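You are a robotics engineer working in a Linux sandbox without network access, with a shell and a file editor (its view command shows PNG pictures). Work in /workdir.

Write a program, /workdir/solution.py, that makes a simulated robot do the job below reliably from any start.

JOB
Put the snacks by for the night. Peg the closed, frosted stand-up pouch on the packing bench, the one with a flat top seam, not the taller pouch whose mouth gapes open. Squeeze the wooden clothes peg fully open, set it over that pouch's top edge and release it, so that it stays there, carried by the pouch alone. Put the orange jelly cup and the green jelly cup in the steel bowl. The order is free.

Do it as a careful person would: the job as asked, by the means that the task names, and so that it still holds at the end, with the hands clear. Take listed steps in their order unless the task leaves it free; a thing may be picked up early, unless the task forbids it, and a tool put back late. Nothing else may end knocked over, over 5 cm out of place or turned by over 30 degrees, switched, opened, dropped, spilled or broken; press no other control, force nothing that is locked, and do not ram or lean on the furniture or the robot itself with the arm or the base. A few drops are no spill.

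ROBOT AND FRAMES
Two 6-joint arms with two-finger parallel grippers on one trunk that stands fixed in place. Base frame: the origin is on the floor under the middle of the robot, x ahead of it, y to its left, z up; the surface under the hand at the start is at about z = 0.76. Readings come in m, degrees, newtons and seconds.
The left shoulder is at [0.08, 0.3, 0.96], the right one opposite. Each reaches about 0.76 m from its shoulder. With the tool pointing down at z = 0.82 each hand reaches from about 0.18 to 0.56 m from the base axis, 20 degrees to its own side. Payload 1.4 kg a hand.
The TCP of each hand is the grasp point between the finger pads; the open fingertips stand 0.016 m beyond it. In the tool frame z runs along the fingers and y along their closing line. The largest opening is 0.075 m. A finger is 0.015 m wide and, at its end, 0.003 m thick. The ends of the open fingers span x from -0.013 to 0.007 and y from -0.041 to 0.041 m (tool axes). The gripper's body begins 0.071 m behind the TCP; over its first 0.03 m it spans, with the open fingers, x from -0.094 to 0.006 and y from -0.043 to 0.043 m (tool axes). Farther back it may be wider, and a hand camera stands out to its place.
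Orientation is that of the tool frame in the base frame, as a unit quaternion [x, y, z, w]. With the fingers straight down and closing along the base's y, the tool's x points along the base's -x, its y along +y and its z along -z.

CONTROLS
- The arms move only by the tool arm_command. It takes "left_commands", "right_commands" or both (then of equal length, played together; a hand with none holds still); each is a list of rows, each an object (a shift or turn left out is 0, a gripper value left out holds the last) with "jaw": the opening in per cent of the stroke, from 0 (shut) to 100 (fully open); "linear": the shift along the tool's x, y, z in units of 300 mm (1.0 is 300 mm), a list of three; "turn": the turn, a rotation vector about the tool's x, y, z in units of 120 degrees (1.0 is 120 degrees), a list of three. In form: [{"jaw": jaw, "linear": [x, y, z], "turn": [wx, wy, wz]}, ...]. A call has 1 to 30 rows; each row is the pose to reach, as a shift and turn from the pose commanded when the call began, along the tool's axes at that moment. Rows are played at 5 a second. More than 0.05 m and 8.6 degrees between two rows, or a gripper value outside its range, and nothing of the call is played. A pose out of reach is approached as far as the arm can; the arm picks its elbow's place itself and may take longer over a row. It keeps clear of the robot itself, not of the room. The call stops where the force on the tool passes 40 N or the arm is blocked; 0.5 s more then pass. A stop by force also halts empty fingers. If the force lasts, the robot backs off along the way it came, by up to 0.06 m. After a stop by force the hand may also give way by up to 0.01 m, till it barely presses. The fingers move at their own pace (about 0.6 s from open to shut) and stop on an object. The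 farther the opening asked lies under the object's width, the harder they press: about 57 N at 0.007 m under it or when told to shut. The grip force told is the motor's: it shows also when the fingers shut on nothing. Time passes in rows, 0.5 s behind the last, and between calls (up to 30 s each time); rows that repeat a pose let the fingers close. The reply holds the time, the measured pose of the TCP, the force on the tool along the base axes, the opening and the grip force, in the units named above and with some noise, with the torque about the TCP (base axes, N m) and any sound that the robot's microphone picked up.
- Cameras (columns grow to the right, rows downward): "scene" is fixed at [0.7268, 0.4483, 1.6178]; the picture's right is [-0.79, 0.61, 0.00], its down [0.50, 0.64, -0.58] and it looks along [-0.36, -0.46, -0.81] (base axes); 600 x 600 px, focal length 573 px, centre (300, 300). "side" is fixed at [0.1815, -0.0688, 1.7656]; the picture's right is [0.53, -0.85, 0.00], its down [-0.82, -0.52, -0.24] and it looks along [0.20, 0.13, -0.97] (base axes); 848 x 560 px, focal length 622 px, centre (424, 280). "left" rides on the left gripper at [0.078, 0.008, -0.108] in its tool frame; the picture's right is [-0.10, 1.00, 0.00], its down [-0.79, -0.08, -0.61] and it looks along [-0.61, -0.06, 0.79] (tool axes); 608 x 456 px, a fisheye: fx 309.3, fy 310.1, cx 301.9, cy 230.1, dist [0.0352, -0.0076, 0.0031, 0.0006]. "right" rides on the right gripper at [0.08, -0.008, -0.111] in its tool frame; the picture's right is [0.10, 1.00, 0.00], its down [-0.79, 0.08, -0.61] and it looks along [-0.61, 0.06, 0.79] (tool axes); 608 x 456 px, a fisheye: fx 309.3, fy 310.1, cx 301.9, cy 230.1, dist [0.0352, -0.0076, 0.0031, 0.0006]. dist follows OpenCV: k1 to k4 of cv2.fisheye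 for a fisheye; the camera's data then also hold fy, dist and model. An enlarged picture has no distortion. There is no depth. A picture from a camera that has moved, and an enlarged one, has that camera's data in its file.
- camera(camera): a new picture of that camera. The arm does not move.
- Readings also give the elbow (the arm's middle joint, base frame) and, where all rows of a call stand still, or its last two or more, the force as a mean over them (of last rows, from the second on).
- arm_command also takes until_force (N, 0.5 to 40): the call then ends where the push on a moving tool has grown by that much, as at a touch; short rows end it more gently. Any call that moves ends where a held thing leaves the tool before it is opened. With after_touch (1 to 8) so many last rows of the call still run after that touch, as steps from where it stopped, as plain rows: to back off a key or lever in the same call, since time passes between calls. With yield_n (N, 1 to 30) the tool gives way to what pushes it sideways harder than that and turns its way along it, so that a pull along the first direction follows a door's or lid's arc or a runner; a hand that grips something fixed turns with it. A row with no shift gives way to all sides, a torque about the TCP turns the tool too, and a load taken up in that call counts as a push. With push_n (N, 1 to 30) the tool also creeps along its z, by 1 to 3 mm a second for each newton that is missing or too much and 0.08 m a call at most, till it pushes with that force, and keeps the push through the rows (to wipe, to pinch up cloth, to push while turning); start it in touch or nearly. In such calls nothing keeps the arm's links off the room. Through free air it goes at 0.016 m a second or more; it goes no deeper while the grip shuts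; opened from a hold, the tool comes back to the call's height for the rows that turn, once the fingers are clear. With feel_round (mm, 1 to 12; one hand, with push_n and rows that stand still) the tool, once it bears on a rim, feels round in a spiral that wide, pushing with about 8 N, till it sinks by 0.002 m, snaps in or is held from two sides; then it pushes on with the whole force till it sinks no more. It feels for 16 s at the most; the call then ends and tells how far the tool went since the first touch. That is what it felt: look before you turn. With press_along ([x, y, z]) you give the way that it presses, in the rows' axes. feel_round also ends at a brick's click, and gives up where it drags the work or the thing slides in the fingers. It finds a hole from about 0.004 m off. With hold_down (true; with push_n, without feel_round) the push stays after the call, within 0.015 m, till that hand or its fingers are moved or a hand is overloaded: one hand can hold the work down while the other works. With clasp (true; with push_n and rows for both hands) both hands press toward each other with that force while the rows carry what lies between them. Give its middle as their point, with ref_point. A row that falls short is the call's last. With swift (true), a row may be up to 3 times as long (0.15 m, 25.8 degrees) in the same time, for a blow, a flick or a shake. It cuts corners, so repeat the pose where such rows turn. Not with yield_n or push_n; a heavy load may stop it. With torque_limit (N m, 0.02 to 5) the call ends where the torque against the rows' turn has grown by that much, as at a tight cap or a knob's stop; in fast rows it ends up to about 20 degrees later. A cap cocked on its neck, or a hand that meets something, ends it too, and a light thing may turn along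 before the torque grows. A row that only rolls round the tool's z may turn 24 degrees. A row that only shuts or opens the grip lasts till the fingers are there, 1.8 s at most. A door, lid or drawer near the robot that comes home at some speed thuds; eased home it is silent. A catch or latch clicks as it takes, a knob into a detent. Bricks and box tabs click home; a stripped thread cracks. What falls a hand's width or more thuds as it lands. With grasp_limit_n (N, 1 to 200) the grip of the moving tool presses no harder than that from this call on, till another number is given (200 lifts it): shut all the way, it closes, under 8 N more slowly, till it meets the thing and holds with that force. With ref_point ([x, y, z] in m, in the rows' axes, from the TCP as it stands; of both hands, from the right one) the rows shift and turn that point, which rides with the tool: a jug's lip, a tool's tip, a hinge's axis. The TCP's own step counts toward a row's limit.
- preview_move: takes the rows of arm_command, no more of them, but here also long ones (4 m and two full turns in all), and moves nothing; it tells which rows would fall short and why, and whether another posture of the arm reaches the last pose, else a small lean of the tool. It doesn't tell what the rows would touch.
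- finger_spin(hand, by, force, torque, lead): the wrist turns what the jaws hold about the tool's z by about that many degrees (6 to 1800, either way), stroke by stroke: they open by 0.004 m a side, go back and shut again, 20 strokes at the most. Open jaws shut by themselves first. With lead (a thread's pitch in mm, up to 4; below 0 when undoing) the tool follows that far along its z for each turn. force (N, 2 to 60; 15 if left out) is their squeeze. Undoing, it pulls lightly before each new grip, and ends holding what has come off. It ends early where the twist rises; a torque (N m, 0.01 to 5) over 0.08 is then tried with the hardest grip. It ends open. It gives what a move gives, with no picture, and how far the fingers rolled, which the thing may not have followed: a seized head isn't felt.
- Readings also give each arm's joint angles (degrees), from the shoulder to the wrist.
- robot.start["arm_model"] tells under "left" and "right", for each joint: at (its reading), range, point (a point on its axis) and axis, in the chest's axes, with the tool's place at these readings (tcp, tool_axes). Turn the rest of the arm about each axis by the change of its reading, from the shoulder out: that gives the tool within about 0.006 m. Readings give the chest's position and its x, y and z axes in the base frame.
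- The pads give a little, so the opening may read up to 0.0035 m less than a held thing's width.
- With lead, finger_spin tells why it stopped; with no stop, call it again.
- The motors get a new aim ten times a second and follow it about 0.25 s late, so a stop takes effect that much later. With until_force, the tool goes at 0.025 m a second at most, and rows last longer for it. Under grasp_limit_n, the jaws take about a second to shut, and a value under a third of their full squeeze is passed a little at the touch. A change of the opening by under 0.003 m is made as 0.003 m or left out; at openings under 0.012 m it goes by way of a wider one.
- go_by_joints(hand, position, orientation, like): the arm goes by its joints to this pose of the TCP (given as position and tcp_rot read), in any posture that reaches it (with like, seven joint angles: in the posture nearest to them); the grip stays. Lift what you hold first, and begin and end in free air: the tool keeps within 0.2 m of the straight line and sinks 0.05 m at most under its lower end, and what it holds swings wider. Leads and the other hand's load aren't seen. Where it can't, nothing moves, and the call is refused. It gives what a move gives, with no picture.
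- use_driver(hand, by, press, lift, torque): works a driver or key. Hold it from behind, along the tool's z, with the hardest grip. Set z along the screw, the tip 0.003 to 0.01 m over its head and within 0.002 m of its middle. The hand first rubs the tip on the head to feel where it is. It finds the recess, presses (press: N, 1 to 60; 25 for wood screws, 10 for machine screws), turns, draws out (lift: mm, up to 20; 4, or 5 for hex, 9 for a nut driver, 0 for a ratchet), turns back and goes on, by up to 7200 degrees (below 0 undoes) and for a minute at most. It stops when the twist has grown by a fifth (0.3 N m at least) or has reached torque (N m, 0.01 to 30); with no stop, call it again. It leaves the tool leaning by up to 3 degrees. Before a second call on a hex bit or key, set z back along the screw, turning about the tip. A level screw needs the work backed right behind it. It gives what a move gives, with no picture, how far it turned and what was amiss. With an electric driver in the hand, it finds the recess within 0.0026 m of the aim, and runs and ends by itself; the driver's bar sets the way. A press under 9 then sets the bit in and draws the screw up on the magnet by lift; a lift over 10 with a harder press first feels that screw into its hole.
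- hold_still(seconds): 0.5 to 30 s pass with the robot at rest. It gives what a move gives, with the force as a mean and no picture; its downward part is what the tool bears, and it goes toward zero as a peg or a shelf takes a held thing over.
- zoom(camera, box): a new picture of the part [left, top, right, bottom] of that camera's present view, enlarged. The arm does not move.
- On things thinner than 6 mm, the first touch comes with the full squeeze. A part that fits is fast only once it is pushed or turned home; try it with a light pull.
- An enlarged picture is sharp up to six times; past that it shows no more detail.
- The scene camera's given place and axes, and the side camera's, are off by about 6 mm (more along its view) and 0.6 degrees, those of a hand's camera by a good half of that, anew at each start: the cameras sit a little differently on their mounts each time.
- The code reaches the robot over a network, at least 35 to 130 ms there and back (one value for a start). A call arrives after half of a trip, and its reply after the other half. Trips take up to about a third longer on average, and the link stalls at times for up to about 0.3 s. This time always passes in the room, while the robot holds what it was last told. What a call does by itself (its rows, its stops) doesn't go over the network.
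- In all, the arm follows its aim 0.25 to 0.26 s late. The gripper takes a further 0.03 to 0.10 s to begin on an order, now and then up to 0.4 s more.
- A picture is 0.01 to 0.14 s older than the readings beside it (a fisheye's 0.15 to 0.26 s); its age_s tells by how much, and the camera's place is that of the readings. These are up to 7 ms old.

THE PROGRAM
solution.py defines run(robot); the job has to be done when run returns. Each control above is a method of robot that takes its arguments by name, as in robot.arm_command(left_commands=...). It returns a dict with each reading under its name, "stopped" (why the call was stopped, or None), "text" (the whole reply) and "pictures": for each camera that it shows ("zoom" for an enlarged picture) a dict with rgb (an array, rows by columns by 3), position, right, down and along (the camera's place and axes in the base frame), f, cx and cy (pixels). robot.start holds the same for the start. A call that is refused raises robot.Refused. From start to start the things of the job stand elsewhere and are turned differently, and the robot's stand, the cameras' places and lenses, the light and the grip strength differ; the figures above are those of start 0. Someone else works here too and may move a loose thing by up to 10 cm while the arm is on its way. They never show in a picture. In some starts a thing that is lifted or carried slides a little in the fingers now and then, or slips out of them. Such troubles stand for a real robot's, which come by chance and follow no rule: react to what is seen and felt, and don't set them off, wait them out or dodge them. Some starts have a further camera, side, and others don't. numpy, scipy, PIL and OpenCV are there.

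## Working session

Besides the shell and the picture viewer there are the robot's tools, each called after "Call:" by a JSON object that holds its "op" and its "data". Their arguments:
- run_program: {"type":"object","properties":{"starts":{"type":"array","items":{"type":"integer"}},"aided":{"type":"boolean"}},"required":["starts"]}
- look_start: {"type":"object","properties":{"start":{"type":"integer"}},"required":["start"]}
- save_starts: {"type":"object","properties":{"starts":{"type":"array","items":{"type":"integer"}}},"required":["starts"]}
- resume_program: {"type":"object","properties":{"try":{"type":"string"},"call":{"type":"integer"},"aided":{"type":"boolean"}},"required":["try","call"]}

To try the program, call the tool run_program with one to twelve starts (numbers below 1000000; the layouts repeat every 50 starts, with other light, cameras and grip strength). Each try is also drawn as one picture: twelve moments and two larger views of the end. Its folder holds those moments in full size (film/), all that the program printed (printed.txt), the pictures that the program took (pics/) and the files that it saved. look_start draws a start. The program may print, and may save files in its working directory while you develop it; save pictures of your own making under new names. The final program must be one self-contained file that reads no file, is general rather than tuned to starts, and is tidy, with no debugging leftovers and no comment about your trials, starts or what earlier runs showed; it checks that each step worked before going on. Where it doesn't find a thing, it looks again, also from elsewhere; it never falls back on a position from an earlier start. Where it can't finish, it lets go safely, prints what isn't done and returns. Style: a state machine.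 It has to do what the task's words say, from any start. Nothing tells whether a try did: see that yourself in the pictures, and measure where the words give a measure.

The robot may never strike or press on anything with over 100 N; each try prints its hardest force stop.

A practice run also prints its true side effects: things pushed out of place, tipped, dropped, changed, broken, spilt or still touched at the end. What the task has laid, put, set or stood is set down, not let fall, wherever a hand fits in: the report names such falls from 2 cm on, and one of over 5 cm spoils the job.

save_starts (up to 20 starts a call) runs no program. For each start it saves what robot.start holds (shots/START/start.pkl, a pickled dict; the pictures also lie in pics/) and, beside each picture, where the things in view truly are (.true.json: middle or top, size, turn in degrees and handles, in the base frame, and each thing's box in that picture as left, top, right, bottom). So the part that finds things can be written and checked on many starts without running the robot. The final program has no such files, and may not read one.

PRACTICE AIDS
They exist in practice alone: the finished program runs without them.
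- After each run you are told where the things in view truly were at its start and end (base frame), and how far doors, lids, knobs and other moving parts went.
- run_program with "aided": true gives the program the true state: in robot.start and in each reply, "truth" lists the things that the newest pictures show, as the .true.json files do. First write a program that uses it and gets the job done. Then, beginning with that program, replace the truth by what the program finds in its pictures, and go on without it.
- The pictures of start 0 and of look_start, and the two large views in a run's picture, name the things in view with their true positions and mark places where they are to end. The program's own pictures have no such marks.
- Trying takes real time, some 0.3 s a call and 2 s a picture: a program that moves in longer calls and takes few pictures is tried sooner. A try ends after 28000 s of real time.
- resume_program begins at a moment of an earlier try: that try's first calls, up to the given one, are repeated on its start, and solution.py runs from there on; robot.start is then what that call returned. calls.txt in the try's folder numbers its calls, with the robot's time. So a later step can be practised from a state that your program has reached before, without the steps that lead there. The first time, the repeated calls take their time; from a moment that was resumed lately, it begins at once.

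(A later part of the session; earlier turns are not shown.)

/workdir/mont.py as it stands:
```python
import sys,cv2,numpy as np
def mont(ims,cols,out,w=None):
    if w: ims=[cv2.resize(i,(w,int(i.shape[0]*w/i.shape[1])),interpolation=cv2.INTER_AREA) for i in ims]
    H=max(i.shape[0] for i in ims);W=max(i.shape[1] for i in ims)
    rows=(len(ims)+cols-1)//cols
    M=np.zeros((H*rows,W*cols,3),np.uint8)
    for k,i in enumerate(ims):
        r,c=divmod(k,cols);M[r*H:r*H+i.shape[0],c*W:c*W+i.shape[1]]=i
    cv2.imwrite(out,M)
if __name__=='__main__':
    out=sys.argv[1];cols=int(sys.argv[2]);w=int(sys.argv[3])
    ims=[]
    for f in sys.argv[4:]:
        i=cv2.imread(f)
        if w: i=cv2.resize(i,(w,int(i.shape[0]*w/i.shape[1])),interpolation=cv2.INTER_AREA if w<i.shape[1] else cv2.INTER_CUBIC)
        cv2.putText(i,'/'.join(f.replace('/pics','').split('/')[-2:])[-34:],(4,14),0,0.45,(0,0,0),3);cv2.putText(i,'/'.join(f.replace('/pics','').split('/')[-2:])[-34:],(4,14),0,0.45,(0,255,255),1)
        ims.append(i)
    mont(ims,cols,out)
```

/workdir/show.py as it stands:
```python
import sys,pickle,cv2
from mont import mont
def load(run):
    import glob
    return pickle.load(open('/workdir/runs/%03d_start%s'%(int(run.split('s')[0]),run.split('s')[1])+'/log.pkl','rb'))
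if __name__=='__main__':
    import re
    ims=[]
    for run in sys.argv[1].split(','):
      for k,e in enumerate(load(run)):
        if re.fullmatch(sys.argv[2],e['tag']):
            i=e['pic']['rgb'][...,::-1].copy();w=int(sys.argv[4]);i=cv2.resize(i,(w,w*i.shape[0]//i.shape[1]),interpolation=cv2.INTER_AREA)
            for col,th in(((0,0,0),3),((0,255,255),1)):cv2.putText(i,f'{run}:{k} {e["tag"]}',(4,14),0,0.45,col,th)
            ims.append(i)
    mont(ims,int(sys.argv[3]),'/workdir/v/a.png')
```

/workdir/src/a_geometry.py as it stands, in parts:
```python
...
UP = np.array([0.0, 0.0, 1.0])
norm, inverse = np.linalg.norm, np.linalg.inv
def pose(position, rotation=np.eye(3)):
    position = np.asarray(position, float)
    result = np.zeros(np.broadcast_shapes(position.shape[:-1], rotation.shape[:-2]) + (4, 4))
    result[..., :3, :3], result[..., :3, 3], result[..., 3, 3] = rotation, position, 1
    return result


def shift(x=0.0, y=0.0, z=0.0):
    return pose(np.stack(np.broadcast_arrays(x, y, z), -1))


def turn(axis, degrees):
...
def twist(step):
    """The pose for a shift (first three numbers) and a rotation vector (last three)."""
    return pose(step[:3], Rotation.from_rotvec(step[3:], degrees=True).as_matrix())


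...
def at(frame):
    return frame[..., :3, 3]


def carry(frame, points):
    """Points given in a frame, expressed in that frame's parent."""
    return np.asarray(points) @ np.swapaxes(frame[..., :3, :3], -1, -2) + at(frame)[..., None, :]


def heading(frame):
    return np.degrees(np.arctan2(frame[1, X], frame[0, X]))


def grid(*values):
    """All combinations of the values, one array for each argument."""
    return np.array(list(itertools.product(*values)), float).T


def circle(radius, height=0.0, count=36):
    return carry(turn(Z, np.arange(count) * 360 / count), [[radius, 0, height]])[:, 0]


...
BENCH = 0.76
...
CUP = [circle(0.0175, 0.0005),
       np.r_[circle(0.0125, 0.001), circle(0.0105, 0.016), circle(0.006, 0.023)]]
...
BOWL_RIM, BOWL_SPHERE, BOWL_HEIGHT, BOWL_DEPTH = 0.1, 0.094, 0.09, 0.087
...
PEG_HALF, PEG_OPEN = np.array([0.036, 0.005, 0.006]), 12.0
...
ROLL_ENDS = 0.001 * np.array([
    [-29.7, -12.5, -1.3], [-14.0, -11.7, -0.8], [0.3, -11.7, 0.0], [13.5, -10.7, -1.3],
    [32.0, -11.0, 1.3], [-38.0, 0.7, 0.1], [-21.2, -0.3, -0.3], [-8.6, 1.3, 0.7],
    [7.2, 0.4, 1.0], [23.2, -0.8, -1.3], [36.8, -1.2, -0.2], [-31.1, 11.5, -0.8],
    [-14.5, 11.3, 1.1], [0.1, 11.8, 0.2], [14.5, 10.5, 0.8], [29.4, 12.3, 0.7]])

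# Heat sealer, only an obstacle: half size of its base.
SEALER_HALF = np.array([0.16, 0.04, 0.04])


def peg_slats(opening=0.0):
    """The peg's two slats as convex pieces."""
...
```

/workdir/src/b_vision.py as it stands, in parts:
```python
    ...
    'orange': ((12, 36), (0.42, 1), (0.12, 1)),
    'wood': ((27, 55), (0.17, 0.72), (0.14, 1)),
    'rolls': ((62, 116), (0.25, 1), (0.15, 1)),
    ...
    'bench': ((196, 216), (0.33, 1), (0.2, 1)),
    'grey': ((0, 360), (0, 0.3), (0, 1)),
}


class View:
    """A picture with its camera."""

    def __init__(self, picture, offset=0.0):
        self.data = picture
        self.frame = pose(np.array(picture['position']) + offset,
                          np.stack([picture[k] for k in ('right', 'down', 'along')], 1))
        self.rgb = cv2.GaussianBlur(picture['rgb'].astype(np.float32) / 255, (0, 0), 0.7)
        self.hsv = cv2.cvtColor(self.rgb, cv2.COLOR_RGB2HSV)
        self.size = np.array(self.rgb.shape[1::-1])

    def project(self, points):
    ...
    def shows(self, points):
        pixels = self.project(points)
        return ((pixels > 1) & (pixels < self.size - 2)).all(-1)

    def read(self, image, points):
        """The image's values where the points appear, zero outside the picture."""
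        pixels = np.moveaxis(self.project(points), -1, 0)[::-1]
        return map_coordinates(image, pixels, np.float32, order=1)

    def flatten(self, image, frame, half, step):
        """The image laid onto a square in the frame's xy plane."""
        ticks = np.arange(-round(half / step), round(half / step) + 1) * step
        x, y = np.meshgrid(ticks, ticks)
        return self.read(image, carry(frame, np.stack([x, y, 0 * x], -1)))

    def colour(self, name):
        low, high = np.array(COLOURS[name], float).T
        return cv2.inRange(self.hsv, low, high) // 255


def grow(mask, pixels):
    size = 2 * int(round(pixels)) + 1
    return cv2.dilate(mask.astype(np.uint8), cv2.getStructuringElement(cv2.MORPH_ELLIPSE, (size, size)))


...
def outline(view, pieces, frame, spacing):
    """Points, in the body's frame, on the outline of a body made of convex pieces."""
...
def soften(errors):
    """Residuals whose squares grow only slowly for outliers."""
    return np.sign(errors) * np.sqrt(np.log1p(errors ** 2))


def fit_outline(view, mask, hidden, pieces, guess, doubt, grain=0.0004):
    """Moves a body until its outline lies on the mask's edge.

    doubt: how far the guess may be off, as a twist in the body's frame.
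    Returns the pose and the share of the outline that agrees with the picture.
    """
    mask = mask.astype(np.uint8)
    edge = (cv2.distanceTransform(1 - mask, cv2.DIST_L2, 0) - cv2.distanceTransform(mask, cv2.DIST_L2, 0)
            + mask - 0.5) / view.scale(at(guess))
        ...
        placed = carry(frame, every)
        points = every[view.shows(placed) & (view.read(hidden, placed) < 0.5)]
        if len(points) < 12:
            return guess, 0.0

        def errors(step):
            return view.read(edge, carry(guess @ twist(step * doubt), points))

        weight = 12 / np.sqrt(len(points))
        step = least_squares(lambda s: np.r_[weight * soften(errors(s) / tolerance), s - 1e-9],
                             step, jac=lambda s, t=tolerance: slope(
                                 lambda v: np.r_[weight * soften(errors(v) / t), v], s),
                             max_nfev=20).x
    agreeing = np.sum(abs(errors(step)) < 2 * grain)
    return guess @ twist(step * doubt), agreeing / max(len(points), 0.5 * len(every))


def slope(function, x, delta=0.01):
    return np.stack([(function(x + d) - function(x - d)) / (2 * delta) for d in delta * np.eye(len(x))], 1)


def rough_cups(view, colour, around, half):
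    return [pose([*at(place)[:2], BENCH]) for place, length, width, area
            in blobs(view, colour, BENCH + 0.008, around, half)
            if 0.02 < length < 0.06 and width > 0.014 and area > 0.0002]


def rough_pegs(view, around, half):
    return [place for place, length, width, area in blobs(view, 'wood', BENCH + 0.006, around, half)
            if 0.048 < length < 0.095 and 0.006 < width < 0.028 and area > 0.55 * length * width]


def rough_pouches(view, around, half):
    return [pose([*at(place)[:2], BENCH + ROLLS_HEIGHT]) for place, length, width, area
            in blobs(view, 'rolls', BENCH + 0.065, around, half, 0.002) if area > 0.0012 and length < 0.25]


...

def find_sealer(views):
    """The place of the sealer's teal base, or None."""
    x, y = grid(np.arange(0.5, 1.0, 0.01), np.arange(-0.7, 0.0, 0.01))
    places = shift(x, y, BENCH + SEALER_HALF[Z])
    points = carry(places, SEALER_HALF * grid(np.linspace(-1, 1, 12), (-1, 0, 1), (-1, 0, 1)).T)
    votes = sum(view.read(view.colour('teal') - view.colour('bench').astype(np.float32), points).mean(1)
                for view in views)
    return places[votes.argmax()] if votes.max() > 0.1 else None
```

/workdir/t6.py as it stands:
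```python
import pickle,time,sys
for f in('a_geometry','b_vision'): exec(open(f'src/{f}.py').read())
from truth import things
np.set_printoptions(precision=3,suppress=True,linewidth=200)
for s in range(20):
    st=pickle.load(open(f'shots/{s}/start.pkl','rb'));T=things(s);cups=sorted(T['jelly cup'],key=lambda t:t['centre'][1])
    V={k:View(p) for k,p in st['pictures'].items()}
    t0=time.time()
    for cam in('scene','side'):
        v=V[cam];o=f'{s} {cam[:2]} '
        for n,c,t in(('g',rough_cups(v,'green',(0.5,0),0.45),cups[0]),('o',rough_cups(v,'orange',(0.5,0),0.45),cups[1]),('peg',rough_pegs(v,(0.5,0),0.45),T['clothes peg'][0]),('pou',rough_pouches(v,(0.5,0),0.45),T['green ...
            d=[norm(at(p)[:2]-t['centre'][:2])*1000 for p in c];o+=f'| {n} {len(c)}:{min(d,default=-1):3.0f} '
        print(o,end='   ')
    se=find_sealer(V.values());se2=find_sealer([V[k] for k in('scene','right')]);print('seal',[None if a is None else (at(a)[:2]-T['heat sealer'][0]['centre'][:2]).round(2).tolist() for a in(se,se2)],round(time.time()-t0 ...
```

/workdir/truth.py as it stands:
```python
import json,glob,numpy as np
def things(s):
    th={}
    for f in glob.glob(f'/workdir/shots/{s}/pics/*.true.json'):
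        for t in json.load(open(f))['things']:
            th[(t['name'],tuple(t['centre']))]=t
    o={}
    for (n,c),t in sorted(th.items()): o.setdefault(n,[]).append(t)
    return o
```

View /workdir/v/a.png

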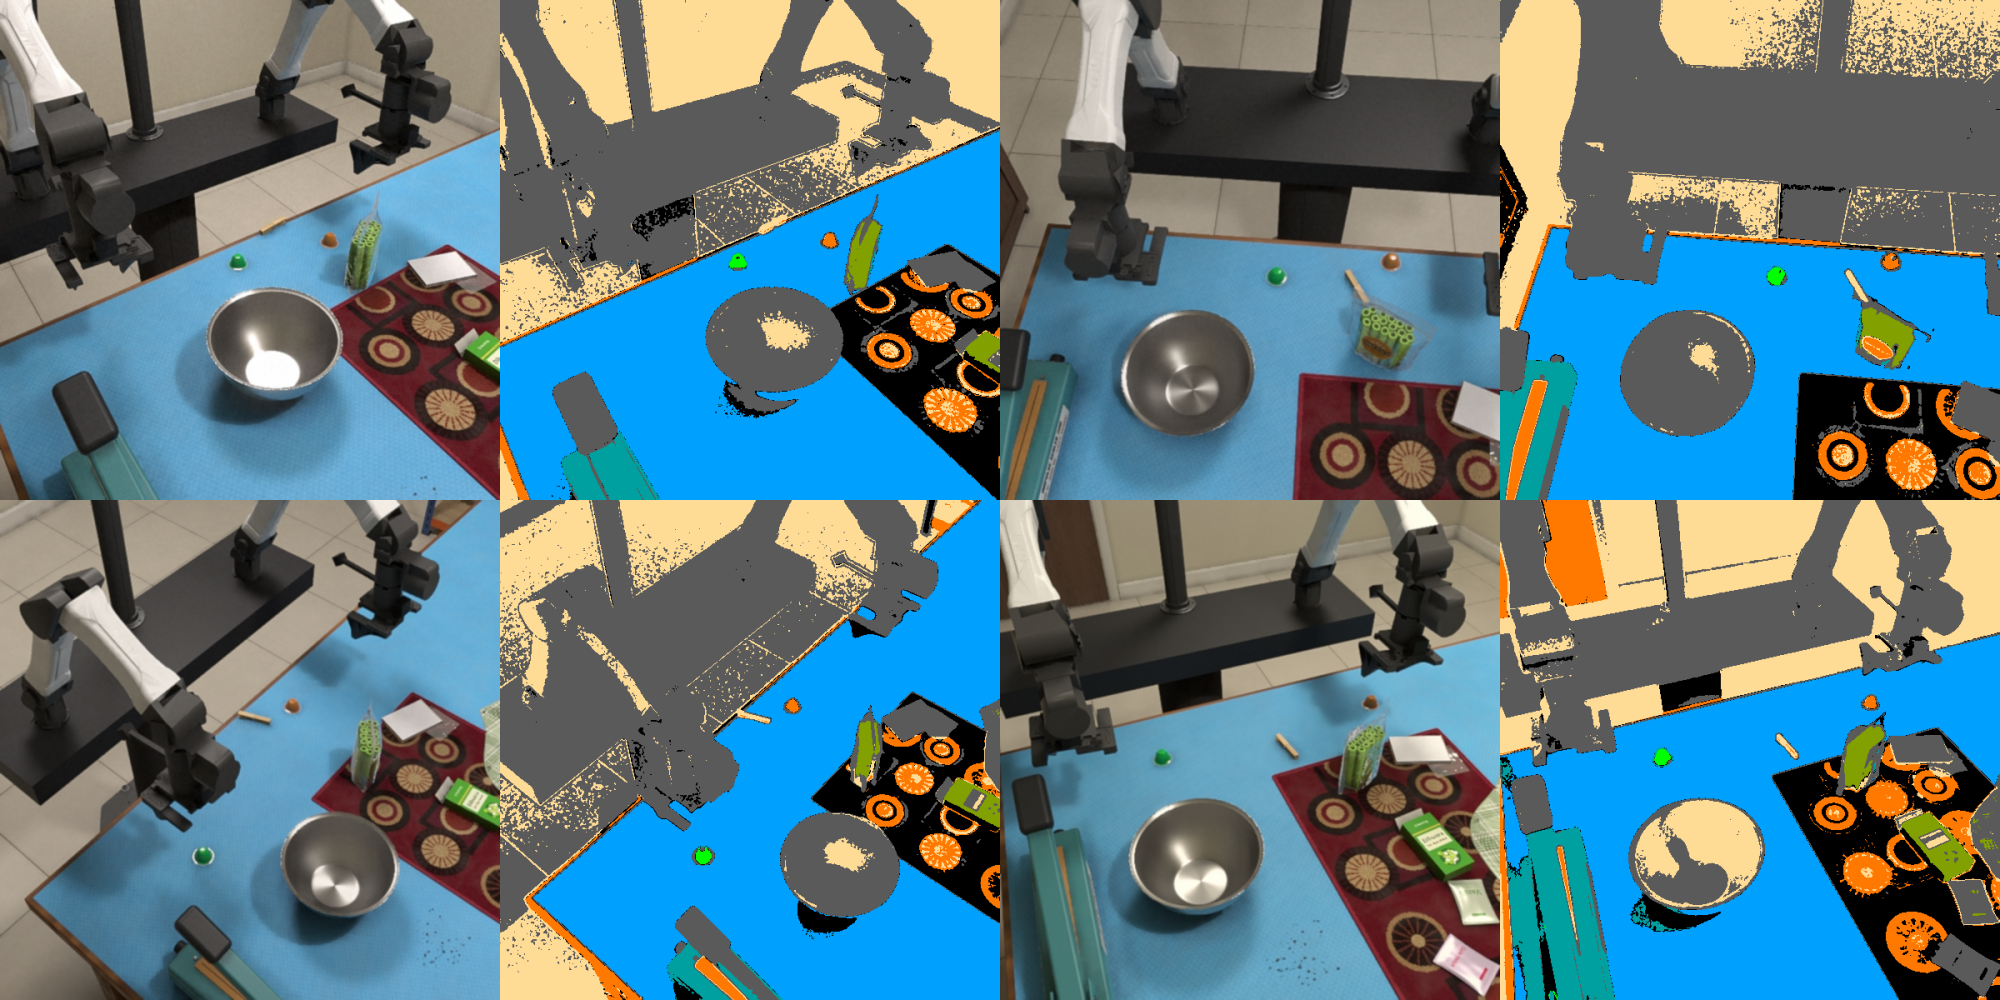

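```bash
cd /workdir; cat > t7.py <<'E'
import pickle,json
for f in('a_geometry','b_vision'): exec(open(f'src/{f}.py').read())
np.set_printoptions(precision=2,suppress=True,linewidth=200)
rows=[]
for s in range(20):
  st=pickle.load(open(f'shots/{s}/start.pkl','rb'))
  for cam in('scene','side','left','right'):
    v=View(st['pictures'][cam]);b=np.median(v.rgb[v.colour('bench')>0],0)
    T=json.load(open(f'shots/{s}/pics/000_{cam}.true.json'))['things']
    pb=[t['box'] for t in T if t['name']=='clothes peg' and 'box' in t]
    if not pb: continue
    l,t,r,bo=pb[0];P=v.rgb[max(t,0):bo,max(l,0):r].reshape(-1,3);y=P[:,1]-P[:,2]
    if len(P)<30 or y.max()<0.05: continue
    peg=np.median(P[y>0.75*np.percentile(y,98)],0)
    fl=carry(np.eye(4),np.stack(np.meshgrid(np.linspace(0.12,0.2,10),np.linspace(-0.3,0.3,40),[0.76]),-1).reshape(-1,3));fl=fl[v.shows(fl)]
    F=np.stack([v.read(v.rgb[...,k],fl) for k in range(3)],1);F=F[F[:,0]>0.4]
    fl=np.median(F,0) if len(F)>10 else np.full(3,np.nan)
    rows.append((s,cam,b,peg,fl))
def hs(c): return cv2.cvtColor(np.float32(c)[None],cv2.COLOR_RGB2HSV)[0]
B=np.array([r[2] for r in rows]);P=np.array([r[3] for r in rows]);F=np.array([r[4] for r in rows]);ok=~np.isnan(F[:,0])
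ref=np.median(B/B[:,1:2],0);print(ref,len(rows))
for a in(0,0.5,0.75,1):
    g=(ref/(B/B[:,1:2]))**a
    for n,C in(('peg',P*g),('floor',(F*g)[ok])):
        print(a,n,np.percentile(hs(C),[0,5,50,95,100],axis=0).T.round(2).tolist())
print(np.percentile(hs(B),[0,5,50,95,100],axis=0).T.round(2).tolist())
print(np.percentile(P[:,1]/B[:,1],[0,5,50,95,100]))
print(np.percentile((hs(P)[:,1])[ok]-hs(F[ok])[:,1],[0,5,50,95,100]))
E
python3 t7.py; python3 mont.py v/a.png 4 500 shots/{1,8}/pics/000_{side,left,right}.png shots/9/pics/000_{left,right}.png
```

```text
[0.59 1.   1.26] 61
0 peg [[23.17, 33.69, 36.14, 40.59, 54.3], [0.22, 0.29, 0.38, 0.43, 0.45], [0.29, 0.63, 0.82, 0.93, 0.99]]
0 floor [[27.61, 32.72, 38.67, 45.28, 46.45], [0.09, 0.09, 0.14, 0.18, 0.21], [0.41, 0.44, 0.65, 0.75, 0.77]]
0.5 peg [[22.98, 34.52, 36.31, 39.49, 47.29], [0.25, 0.3, 0.38, 0.42, 0.44], [0.29, 0.63, 0.82, 0.93, 0.97]]
0.5 floor [[30.55, 32.32, 37.83, 43.35, 43.51], [0.1, 0.1, 0.14, 0.17, 0.17], [0.41, 0.43, 0.66, 0.74, 0.76]]
0.75 peg [[22.89, 34.27, 36.16, 37.79, 44.43], [0.27, 0.3, 0.38, 0.42, 0.43], [0.3, 0.63, 0.82, 0.94, 0.95]]
0.75 floor [[31.47, 32.47, 36.9, 42.79, 46.32], [0.1, 0.11, 0.13, 0.16, 0.17], [0.41, 0.43, 0.66, 0.74, 0.75]]
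1 peg [[22.8, 33.89, 36.14, 38.71, 41.89], [0.27, 0.29, 0.38, 0.42, 0.44], [0.3, 0.63, 0.82, 0.94, 0.94]]
1 floor [[30.81, 33.28, 36.61, 45.26, 49.72], [0.09, 0.1, 0.13, 0.16, 0.17], [0.41, 0.43, 0.66, 0.74, 0.74]]
[[198.51, 201.38, 202.9, 204.37, 204.71], [0.48, 0.49, 0.53, 0.57, 0.6], [0.67, 0.71, 0.81, 0.93, 0.97]]
[0.48 0.93 1.1  1.23 1.27]
[0.18 0.18 0.22 0.25 0.27]
```

View /workdir/v/a.png

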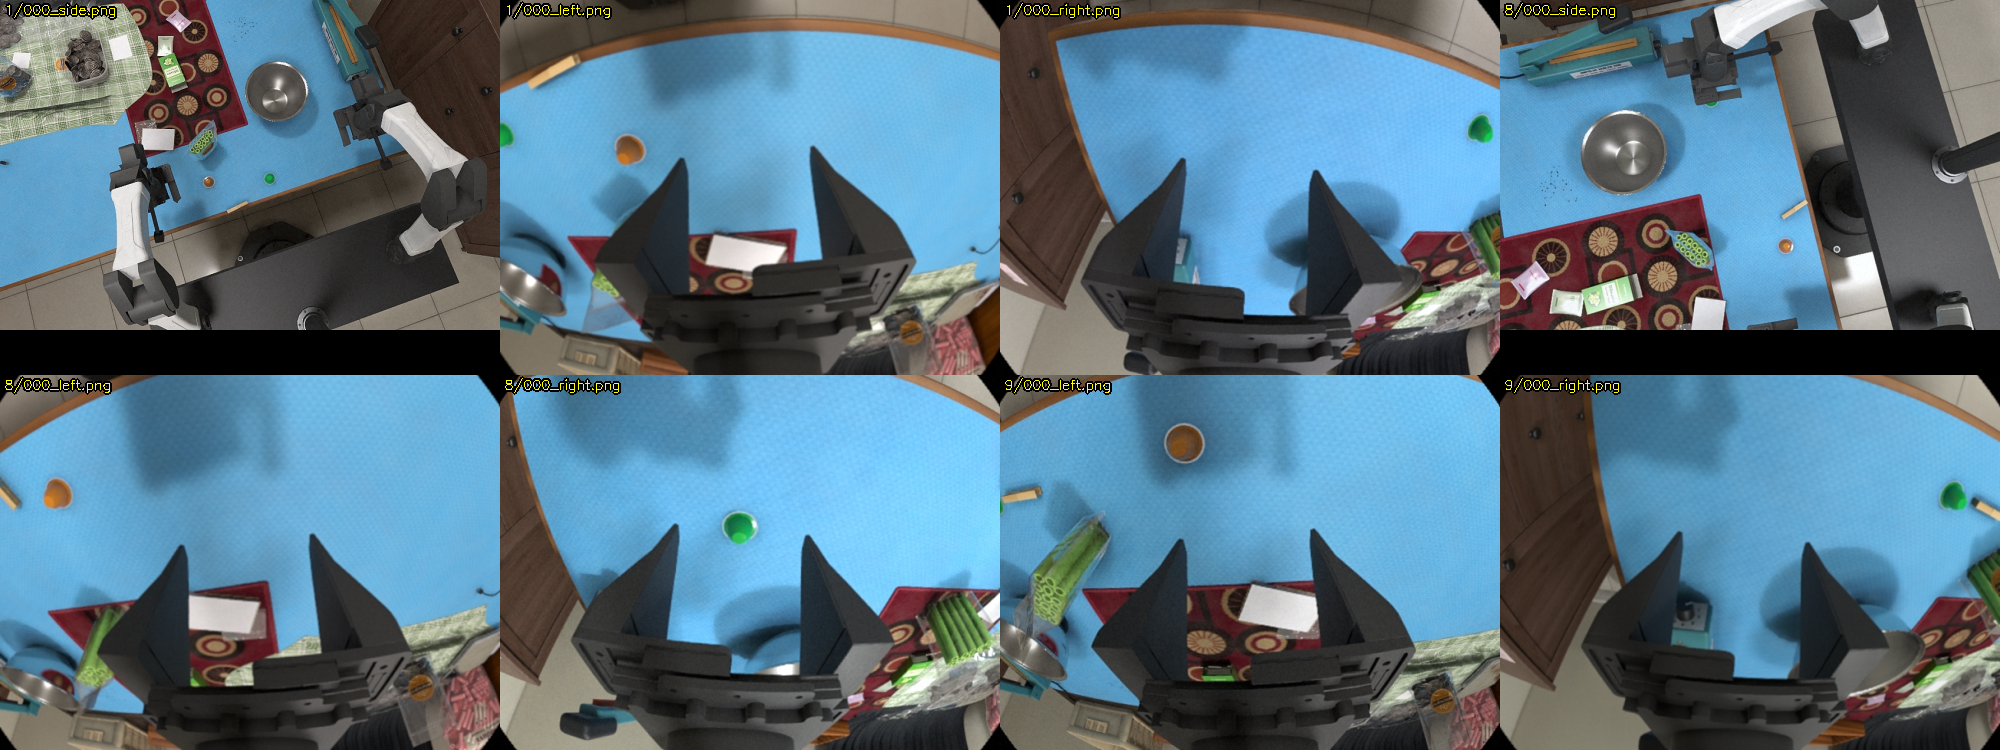

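```bash
cd /workdir; python3 - <<'E'
s=open('src/b_vision.py').read()
s=s.replace("""    'wood': ((27, 55), (0.17, 0.72), (0.14, 1)),""","""    'wood': ((30, 55), (0.21, 0.8), (0.12, 1)),""")
s=s.replace("""    'grey': ((0, 360), (0, 0.3), (0, 1)),
}
""","""    'grey': ((0, 360), (0, 0.3), (0, 1)),
}
BENCH_BLUE = np.array([0.59, 1.0, 1.26])
""")
s=s.replace("""    def __init__(self, picture, offset=0.0):""","""    def __init__(self, picture, gain=1.0, offset=0.0):""")
s=s.replace("""        self.rgb = cv2.GaussianBlur(picture['rgb'].astype(np.float32) / 255, (0, 0), 0.7)
""","""        self.rgb = cv2.GaussianBlur(np.float32(picture['rgb'] * gain / 255), (0, 0), 0.7).clip(0, 1)
""")
s=s.replace("""def grow(mask, pixels):""","""def white_balance(picture):
    \"\"\"Gains that bring the bench's blue close to its usual hue.\"\"\"
    view = View(picture)
    blue = view.rgb[cv2.inRange(view.hsv, (185, 0.3, 0.35), (225, 0.8, 1)) > 0]
    if len(blue) < 1000:
        return np.ones(3)
    blue = np.median(blue, 0)
    return (BENCH_BLUE * blue[1] / blue) ** 0.85


def grow(mask, pixels):""")
s=s.replace("""s), s - 1e-9],
                             step, jac=lambda s, t=tolerance: slope(
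                                 lambda v: np.r_[weight * soften(errors(v) / t), v], s),
                             max_nfev=20).x""","XX")
a=s.index("        weight = 12 / np.sqrt");b=s.index("    agreeing =")
s=s[:a]+"""        step = refine(lambda step: 12 / np.sqrt(len(points)) * soften(errors(step) / tolerance), step)
"""+s[b:]
a=s.index("def slope(");b=s.index("def rough_cups")
s=s[:a]+s[b:]
s=s.replace("""def fit_outline(""","""def refine(residuals, start):
    \"\"\"Least squares on parameters that are counted in their own standard deviations.\"\"\"
    def total(x):
        return np.r_[residuals(x), x]

    def slope(x):
        return np.stack([(total(x + d) - total(x - d)) / 0.02 for d in 0.01 * np.eye(len(x))], 1)

    return least_squares(total, start, slope, method='lm', max_nfev=25).x


def fit_outline(""")
a=s.index("def find_sealer")
s=s[:a]+'''def find_sealer(views):
    """The middle of the sealer's teal base, or None."""
    base = SEALER_HALF * grid(np.linspace(-1, 1, 12), (-1, 0, 1), (-1, 0, 1)).T
    lever = carry(SEALER_LEVER, grid(np.linspace(-0.05, 0.15, 10), (-0.015, 0, 0.015), (-0.01, 0.01)).T)
    x, y = grid(np.arange(0.5, 1.0, 0.01), np.arange(-0.7, 0.0, 0.01))
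    places = shift(x, y, BENCH + SEALER_HALF[Z])
    points = carry(places, np.r_[base, lever])
    votes = sum(view.read(view.colour('teal') - view.colour('bench').astype(np.float32), points).mean(1)
                for view in views)
    return places[votes.argmax()] if votes.max() > 0.1 else None


def fit_cup(view, colour, guess, doubt):
    scale = view.scale(at(guess))
    near = np.zeros(view.rgb.shape[:2], np.uint8)
    cv2.circle(near, np.int32(view.project(at(guess) + 0.008 * UP)), int(0.03 * scale), 1, -1)
    body = cv2.morphologyEx(view.colour(colour) & near, cv2.MORPH_CLOSE, disc(0.002 * scale))
    body = binary_fill_holes(body)
    near = grow(body, 0.004 * scale)
    mask = binary_fill_holes(body | near & (view.rgb[..., 0] > 0.62 * view.rgb[..., 2]))
    return fit_outline(view, mask, 0 * near, CUP, guess, doubt, 0.0005)


def fit_bowl(view, guess, doubt):
    grey = cv2.morphologyEx(view.colour('grey'), cv2.MORPH_CLOSE, disc(0.004 * view.scale(at(guess))))
    return fit_outline(view, grey, 0 * grey, [circle(BOWL_RIM, count=72)], guess, doubt, 0.0015)


def wood_masks(view, scale):
    """Where the peg is, and where other things hide its outline or blur it."""
    wood = cv2.morphologyEx(view.colour('wood'), cv2.MORPH_OPEN, disc(0.0003 * scale))
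    wood = binary_fill_holes(grow(wood, 2) & (view.rgb[..., 0] > 0.95 * view.rgb[..., 2]))
    other = cv2.morphologyEx(np.uint8(~wood & (view.hsv[..., 2] < 0.4)), cv2.MORPH_OPEN, disc(0.0007 * scale))
    return wood, grow(other, 0.001 * scale)


def fit_peg(view, guess, doubt, opening=0.0):
    wood, hidden = wood_masks(view, view.scale(at(guess)))
    return fit_outline(view, wood, hidden, peg_slats(opening), guess, doubt, 0.0003)


def fork_evidence(view, peg):
    """Above zero if the peg's fork is at its -x end, below if at its +x end, near zero if not visible."""
    camera = carry(inverse(peg), at(view.frame)[None])[0]
    along, up = np.meshgrid(np.linspace(0.02, 0.033, 14), np.linspace(-0.0045, 0.0045, 19))
    unevenness = []
    for end in (-1, 1):
        face = np.stack([end * along, np.full_like(up, np.sign(camera[Y]) * PEG_HALF[Y]), up], -1)
        red = view.read(view.rgb[..., 0], carry(peg, face)).mean(1)
        unevenness.append(red.std() / (red.max() + 0.02))
    return (unevenness[0] - unevenness[1]) * min(1, abs(camera[Y]) / norm(camera) / 0.4) ** 2


def ring_likeness(view, frame, half, step):
    """How much each spot of a square in the frame's xy plane looks like the end of a wafer roll."""
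    flat = view.flatten(view.rgb[..., 1] - 0.6 * view.rgb[..., 2], frame, half, step)
    ticks = np.arange(-round(0.006 / step), round(0.006 / step) + 1) * step
    radius = np.hypot(*np.meshgrid(ticks, ticks))
    hole, wall = radius < 0.0031, (radius > 0.0039) & (radius < 0.006)

    def mean(image, where):
        return cv2.filter2D(image, -1, np.float32(where / where.sum()))

    variance = np.maximum(mean(flat ** 2, hole | wall) - mean(flat, hole | wall) ** 2, 0)
    return (mean(flat, wall) - mean(flat, hole)) / (2.2 * np.sqrt(variance + 1.5e-4))


def match_pouch(view, guess, reach, headings, step=0.0005):
    """Slides and turns the pattern of roll ends around a guess to where it fits best."""
    likeness = grow_values(ring_likeness(view, guess, reach + 0.045, step), 0.0012 / step)
    count, middle, best = round(reach / step), len(likeness) // 2, (-1, guess)
    for angle in headings:
        spots = middle + np.round(carry(turn(Z, angle), ROLL_ENDS)[:, :2] / step).astype(int)
        votes = sum(likeness[r - count:r + count + 1, c - count:c + count + 1] for c, r in spots) / len(spots)
        row, column = np.unravel_index(votes.argmax(), votes.shape)
        if votes.max() > best[0]:
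            best = votes.max(), guess @ shift((column - count) * step, (row - count) * step) @ turn(Z, angle)
    return best[1]


def fit_pouch(view, guess, doubt, step=0.0002):
    """Refines the pouch's pose on its roll ends; returns it and the share of them that agree."""
    x, doubt = np.zeros(6), np.array(doubt, float)
    for reach in (0.003, 0.002, 0.0015):
        frame, count, ends, spots = guess @ twist(x * doubt), round(reach / step), [], []
        for end in ROLL_ENDS:
            likeness = ring_likeness(view, frame @ pose(end), reach + 0.006, step)[30:-30, 30:-30]
            row, column = np.unravel_index(likeness.argmax(), likeness.shape)
            if likeness.max() > 0.5:
                ends.append(end)
                spots.append(end + [(column - count) * step, (row - count) * step, 0])
        if len(ends) < 5:
            return guess, 0.0
        pixels = view.project(carry(frame, spots))

        def errors(x):
            return (view.project(carry(guess @ twist(x * doubt), ends)) - pixels) / view.scale(at(guess))

        x = refine(lambda x: 4 * soften(errors(x).ravel() / (0.25 * reach)), x)
    return guess @ twist(x * doubt), np.sum(norm(errors(x), axis=1) < 0.0007) / len(ROLL_ENDS)


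'''
s=s.replace('''def grow(mask, pixels):
    size = 2 * int(round(pixels)) + 1
    return cv2.dilate(mask.astype(np.uint8), cv2.getStructuringElement(cv2.MORPH_ELLIPSE, (size, size)))
''','''def disc(radius):
    return cv2.getStructuringElement(cv2.MORPH_ELLIPSE, (2 * int(round(radius)) + 1,) * 2)


def grow(mask, pixels):
    return cv2.dilate(mask.astype(np.uint8), disc(pixels))
''').replace("grow_values(ring_likeness(view, guess, reach + 0.045, step), 0.0012 / step)","cv2.dilate(ring_likeness(view, guess, reach + 0.045, step), disc(0.0012 / step))")
open('src/b_vision.py','w').write(s)
s=open('src/a_geometry.py').read()
s=s.replace("""# Heat sealer, only an obstacle: half size of its base.
SEALER_HALF = np.array([0.16, 0.04, 0.04])
""","""# Heat sealer, only an obstacle: half size of its base, and its raised lever seen from there.
SEALER_HALF = np.array([0.16, 0.04, 0.04])
SEALER_LEVER = shift(-0.017, 0, 0.102) @ turn(Y, 20)
""")
open('src/a_geometry.py','w').write(s)
s=open('t6.py').read().replace("View(p)","View(p,white_balance(p))")
open('t6.py','w').write(s)
E
python3 t6.py | cut -c1-200
cat > lab.py <<'E'
import pickle,time,sys,json,glob,os
for f in sorted(glob.glob('/workdir/src/[a-y]_*.py')): exec(compile(open(f).read(),f,'exec'))
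from truth import things
from show import load
from mont import mont
np.set_printoptions(precision=3,suppress=True,linewidth=200)
def start(s): return pickle.load(open(f'/workdir/shots/{s}/start.pkl','rb'))
def bgr(v): return np.ascontiguousarray((v.rgb[...,::-1]*255).astype(np.uint8))
def dots(im,v,P,col=(0,0,255),r=1):
    for u in v.project(P): cv2.circle(im,np.int32(np.round(u*8)),r*8,col,-1,cv2.LINE_AA,3)
    return im
def label(im,t,y=14):
    for col,th in(((0,0,0),3),((0,255,255),1)):cv2.putText(im,t,(4,y),0,0.5,col,th)
    return im
def crop(im,v,p,rad,size=300):
    u=v.project(p);r=rad*v.scale(p);return cv2.warpAffine(im,np.array([[size/2/r,0,size/2-u[0]*size/2/r],[0,size/2/r,size/2-u[1]*size/2/r]]),(size,size),flags=cv2.INTER_AREA)
E
cat > t8.py <<'E'
from lab import *
ims=[]
for s in(0,2,3,4,7,13,15,18):
    st=start(s);T=things(s)
    for e in load(f'7s{s}'):
        cam='scene' if e['pic']['rgb'].shape[1]==600 else 'side';v=View(e['pic'],white_balance(st['pictures'][cam]));t0=time.time()
        if e['tag']=='peg':
            t=T['clothes peg'][0];c=rough_pegs(v,t['centre'],0.1)
            if not c: print(s,cam,'no peg');ims.append(cv2.resize(bgr(v),(300,300)));continue
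            f,q=fit_peg(v,c[0],[.004,.004,.0005,.5,.5,5]);dy=(heading(f)-t['yaw']+180)%360-180
            ev=fork_evidence(v,f)*(1 if abs(dy)<90 else -1)
            print(s,cam,'peg',round(q,2),round((dy+90)%180-90,1),'ev',round(ev,3),round(time.time()-t0,2))
            ims.append(label(crop(dots(bgr(v),v,carry(f,outline(v,peg_slats(),f,0.002))),v,at(f),0.045),f'{s} {q:.2f} {ev:.2f}'))
        if e['tag']=='pouch':
            t=T['green wafer roll pouch'][0];c=rough_pouches(v,t['centre'],0.15)
            f=match_pouch(v,c[0],0.04,range(0,360,3));f,q=fit_pouch(v,f,[.003,.003,.002,1,1,3]);print(s,cam,'pouch',q,round((heading(f)-t['yaw']+180)%360-180,1),round(time.time()-t0,2))
        if e['tag']=='cup':
            for col in('green','orange'):
                for t in T['jelly cup']:
                  for c in rough_cups(v,col,t['centre'],0.05):
                    f,q=fit_cup(v,col,c,[.005,.005,.001,1,1,1]);print(s,cam,col,round(q,2),round(time.time()-t0,2))
                    if s<5: ims.append(label(crop(dots(bgr(v),v,carry(f,outline(v,CUP,f,0.002))),v,at(f),0.03),f'{s} {q:.2f}'))
mont(ims,6,'v/a.png')
E
python3 t8.py | paste - - - 
```

```text
0 sc | g 1: 15 | o 5:  8 | peg 1:  8 | pou 2:  2 | bowl 1: 10    0 si | g 1:  3 | o 4:  9 | peg 1:  4 | pou 2:  7 | bowl 1:  6    seal [[0.01, 0.02], [0.0, -0.02]] 1.6
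1 sc | g 1:  5 | o 2: 10 | peg 1:  7 | pou 2: 12 | bowl 1:  4    1 si | g 1:  2 | o 3:  1 | peg 0: -1 | pou 2:  7 | bowl 1:  4    seal [[-0.02, -0.01], [0.0, -0.01]] 1.2
2 sc | g 1: 17 | o 6: 21 | peg 1: 18 | pou 2:  5 | bowl 1: 15    2 si | g 1:  6 | o 6:  9 | peg 1:  5 | pou 1:  2 | bowl 1:  9    seal [[0.01, -0.01], [0.0, -0.01]] 1.1
3 sc | g 1:  2 | o 2:  6 | peg 1:  6 | pou 2: 23 | bowl 1:  8    3 si | g 1:  2 | o 5:  2 | peg 1:  4 | pou 2: 20 | bowl 1:  6    seal [[0.03, -0.01], [0.03, 0.0]] 1.2
4 sc | g 1: 18 | o 2: 13 | peg 1: 10 | pou 2: 13 | bowl 1: 14    4 si | g 1: 12 | o 1: 14 | peg 1: 11 | pou 2: 15 | bowl 1: 10    seal [[0.02, 0.02], [-0.01, 0.02]] 1.3
5 sc | g 1:  6 | o 4:  6 | peg 1:  8 | pou 2: 26 | bowl 1: 12    5 si | g 1: 10 | o 3:  9 | peg 1:  7 | pou 2:  7 | bowl 1:  4    seal [[0.02, 0.0], [0.0, -0.01]] 1.4
6 sc | g 1: 37 | o 3: 45 | peg 1: 41 | pou 2: 27 | bowl 1: 28    6 si | g 1:  3 | o 2:  2 | peg 1:  3 | pou 2: 10 | bowl 1:  3    seal [[0.0, -0.01], [-0.01, 0.01]] 1.4
7 sc | g 1: 14 | o 2: 12 | peg 1: 11 | pou 1:  9 | bowl 1: 10    7 si | g 1: 11 | o 3: 10 | peg 1: 10 | pou 2: 13 | bowl 1: 13    seal [[0.03, 0.01], [0.02, 0.01]] 1.1
8 sc | g 1:  5 | o 3:  7 | peg 0: -1 | pou 2:  9 | bowl 1:  6    8 si | g 0: -1 | o 4:  5 | peg 1:  7 | pou 2:  7 | bowl 1:  9    seal [[-0.01, -0.02], [0.0, -0.01]] 1.1
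9 sc | g 1: 23 | o 3: 25 | peg 2: 20 | pou 2: 19 | bowl 1: 16    9 si | g 1:  3 | o 2:  5 | peg 1:  4 | pou 1:  6 | bowl 1:  4    seal [[-0.01, -0.02], None] 1.2
10 sc | g 1: 10 | o 3:  5 | peg 1: 10 | pou 1: 20 | bowl 1: 10    10 si | g 1: 11 | o 5:  7 | peg 1:  6 | pou 2:  8 | bowl 1:  5    seal [[-0.01, 0.0], [-0.01, 0.0]] 1.2
11 sc | g 1:  3 | o 2:  5 | peg 1:  7 | pou 2: 29 | bowl 1:  6    11 si | g 1:  6 | o 1:  4 | peg 1:  3 | pou 2: 10 | bowl 1:  1    seal [[0.02, 0.0], [0.03, -0.01]] 1.2
12 sc | g 1: 20 | o 1: 19 | peg 1: 16 | pou 1:  8 | bowl 1: 13    12 si | g 1:  3 | o 3:  3 | peg 1:  1 | pou 2:  5 | bowl 1:  5    seal [[0.0, -0.01], [-0.02, -0.03]] 1.2
13 sc | g 1: 10 | o 4: 15 | peg 1: 11 | pou 2: 18 | bowl 1:  8    13 si | g 1:  4 | o 3:  7 | peg 2:  5 | pou 1:  7 | bowl 1:  8    seal [[0.01, -0.01], [-0.02, -0.01]] 1.2
14 sc | g 1:  2 | o 2:  2 | peg 1: 12 | pou 2:  3 | bowl 1:  3    14 si | g 1: 12 | o 2: 14 | peg 1:  9 | pou 2:  2 | bowl 1: 15    seal [[-0.01, 0.0], [0.01, 0.0]] 1.2
15 sc | g 1: 13 | o 4:  8 | peg 2:  8 | pou 2:  8 | bowl 1: 13    15 si | g 1:  7 | o 5: 11 | peg 1:  7 | pou 2:  6 | bowl 1: 13    seal [[0.02, -0.01], [0.04, -0.01]] 1.5
16 sc | g 1: 15 | o 1: 24 | peg 1: 21 | pou 2: 18 | bowl 1: 18    16 si | g 1:  2 | o 7:  6 | peg 1:  3 | pou 1:  5 | bowl 1:  5    seal [[0.01, 0.0], [0.01, 0.0]] 1.6
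17 sc | g 1:  7 | o 6:  9 | peg 1: 12 | pou 2: 13 | bowl 1:  6    17 si | g 1:  7 | o 3:  7 | peg 1:  7 | pou 1:  4 | bowl 1: 10    seal [[-0.01, -0.01], [-0.02, 0.0]] 1.6
18 sc | g 1:  3 | o 3:  5 | peg 1:  7 | pou 2:  2 | bowl 1:  4    18 si | g 1:  8 | o 3: 10 | peg 1:  5 | pou 2:  4 | bowl 1:  2    seal [[0.01, 0.0], [-0.03, 0.0]] 1.6
19 sc | g 1:  8 | o 8:  9 | peg 1:  3 | pou 2:  4 | bowl 1:  4    19 si | g 1: 10 | o 4: 12 | peg 1:  9 | pou 1: 12 | bowl 1:  6    seal [[0.02, 0.0], [0.01, -0.01]] 1.3
0 scene peg 0.78 -0.6 ev -0.011 0.1	0 scene pouch 1.0 -0.0 0.38	0 scene orange 0.5 0.13
0 scene green 0.57 0.08	0 side peg 0.26 4.6 ev -0.001 0.15	0 side pouch 1.0 0.2 0.49
2 scene peg 0.92 1.0 ev -0.032 0.12	2 scene pouch 1.0 0.1 0.48	2 scene orange 0.52 0.17
2 scene green 0.52 0.16	2 side peg 1.0 -0.4 ev -0.0 0.09	2 side pouch 1.0 -0.4 0.43
3 scene peg 0.96 0.8 ev -0.011 0.07	3 scene pouch 0.875 -0.7 0.41	3 scene orange 0.45 0.13
3 scene green 0.52 0.1	3 side peg 0.97 0.6 ev -0.007 0.1	3 side pouch 1.0 -0.1 0.47
4 scene peg 0.85 -2.0 ev 0.036 0.09	4 scene pouch 1.0 0.2 0.34	4 scene orange 0.59 0.1
4 scene green 0.62 0.09	4 side peg 0.9 0.3 ev -0.003 0.07	4 side pouch 1.0 0.6 0.38
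7 scene peg 0.8 -0.6 ev -0.025 0.08	7 scene pouch 1.0 -0.4 0.36	7 scene orange 0.46 0.1
7 scene green 0.56 0.1	7 side peg 0.98 -0.6 ev 0.0 0.08	7 side pouch 1.0 -0.3 0.39
13 scene peg 0.84 1.6 ev 0.04 0.08	13 scene pouch 1.0 -0.4 0.35	13 scene orange 0.62 0.11
13 scene green 0.67 0.1	13 side peg 0.99 -0.1 ev 0.001 0.12	13 side pouch 1.0 -0.1 0.41
15 scene peg 0.96 0.1 ev 0.007 0.09	15 scene pouch 1.0 -0.0 0.42	15 scene orange 0.54 0.12
15 scene green 0.54 0.18	15 side peg 0.98 -0.3 ev 0.009 0.11	15 side pouch 1.0 -0.4 0.53
18 scene peg 0.67 1.3 ev -0.005 0.15	18 scene pouch 1.0 0.3 0.51	18 scene orange 0.56 0.15
18 scene green 0.56 0.17	18 side peg 0.67 -1.1 ev -0.037 0.15	18 side pouch 1.0 0.2 0.46
```

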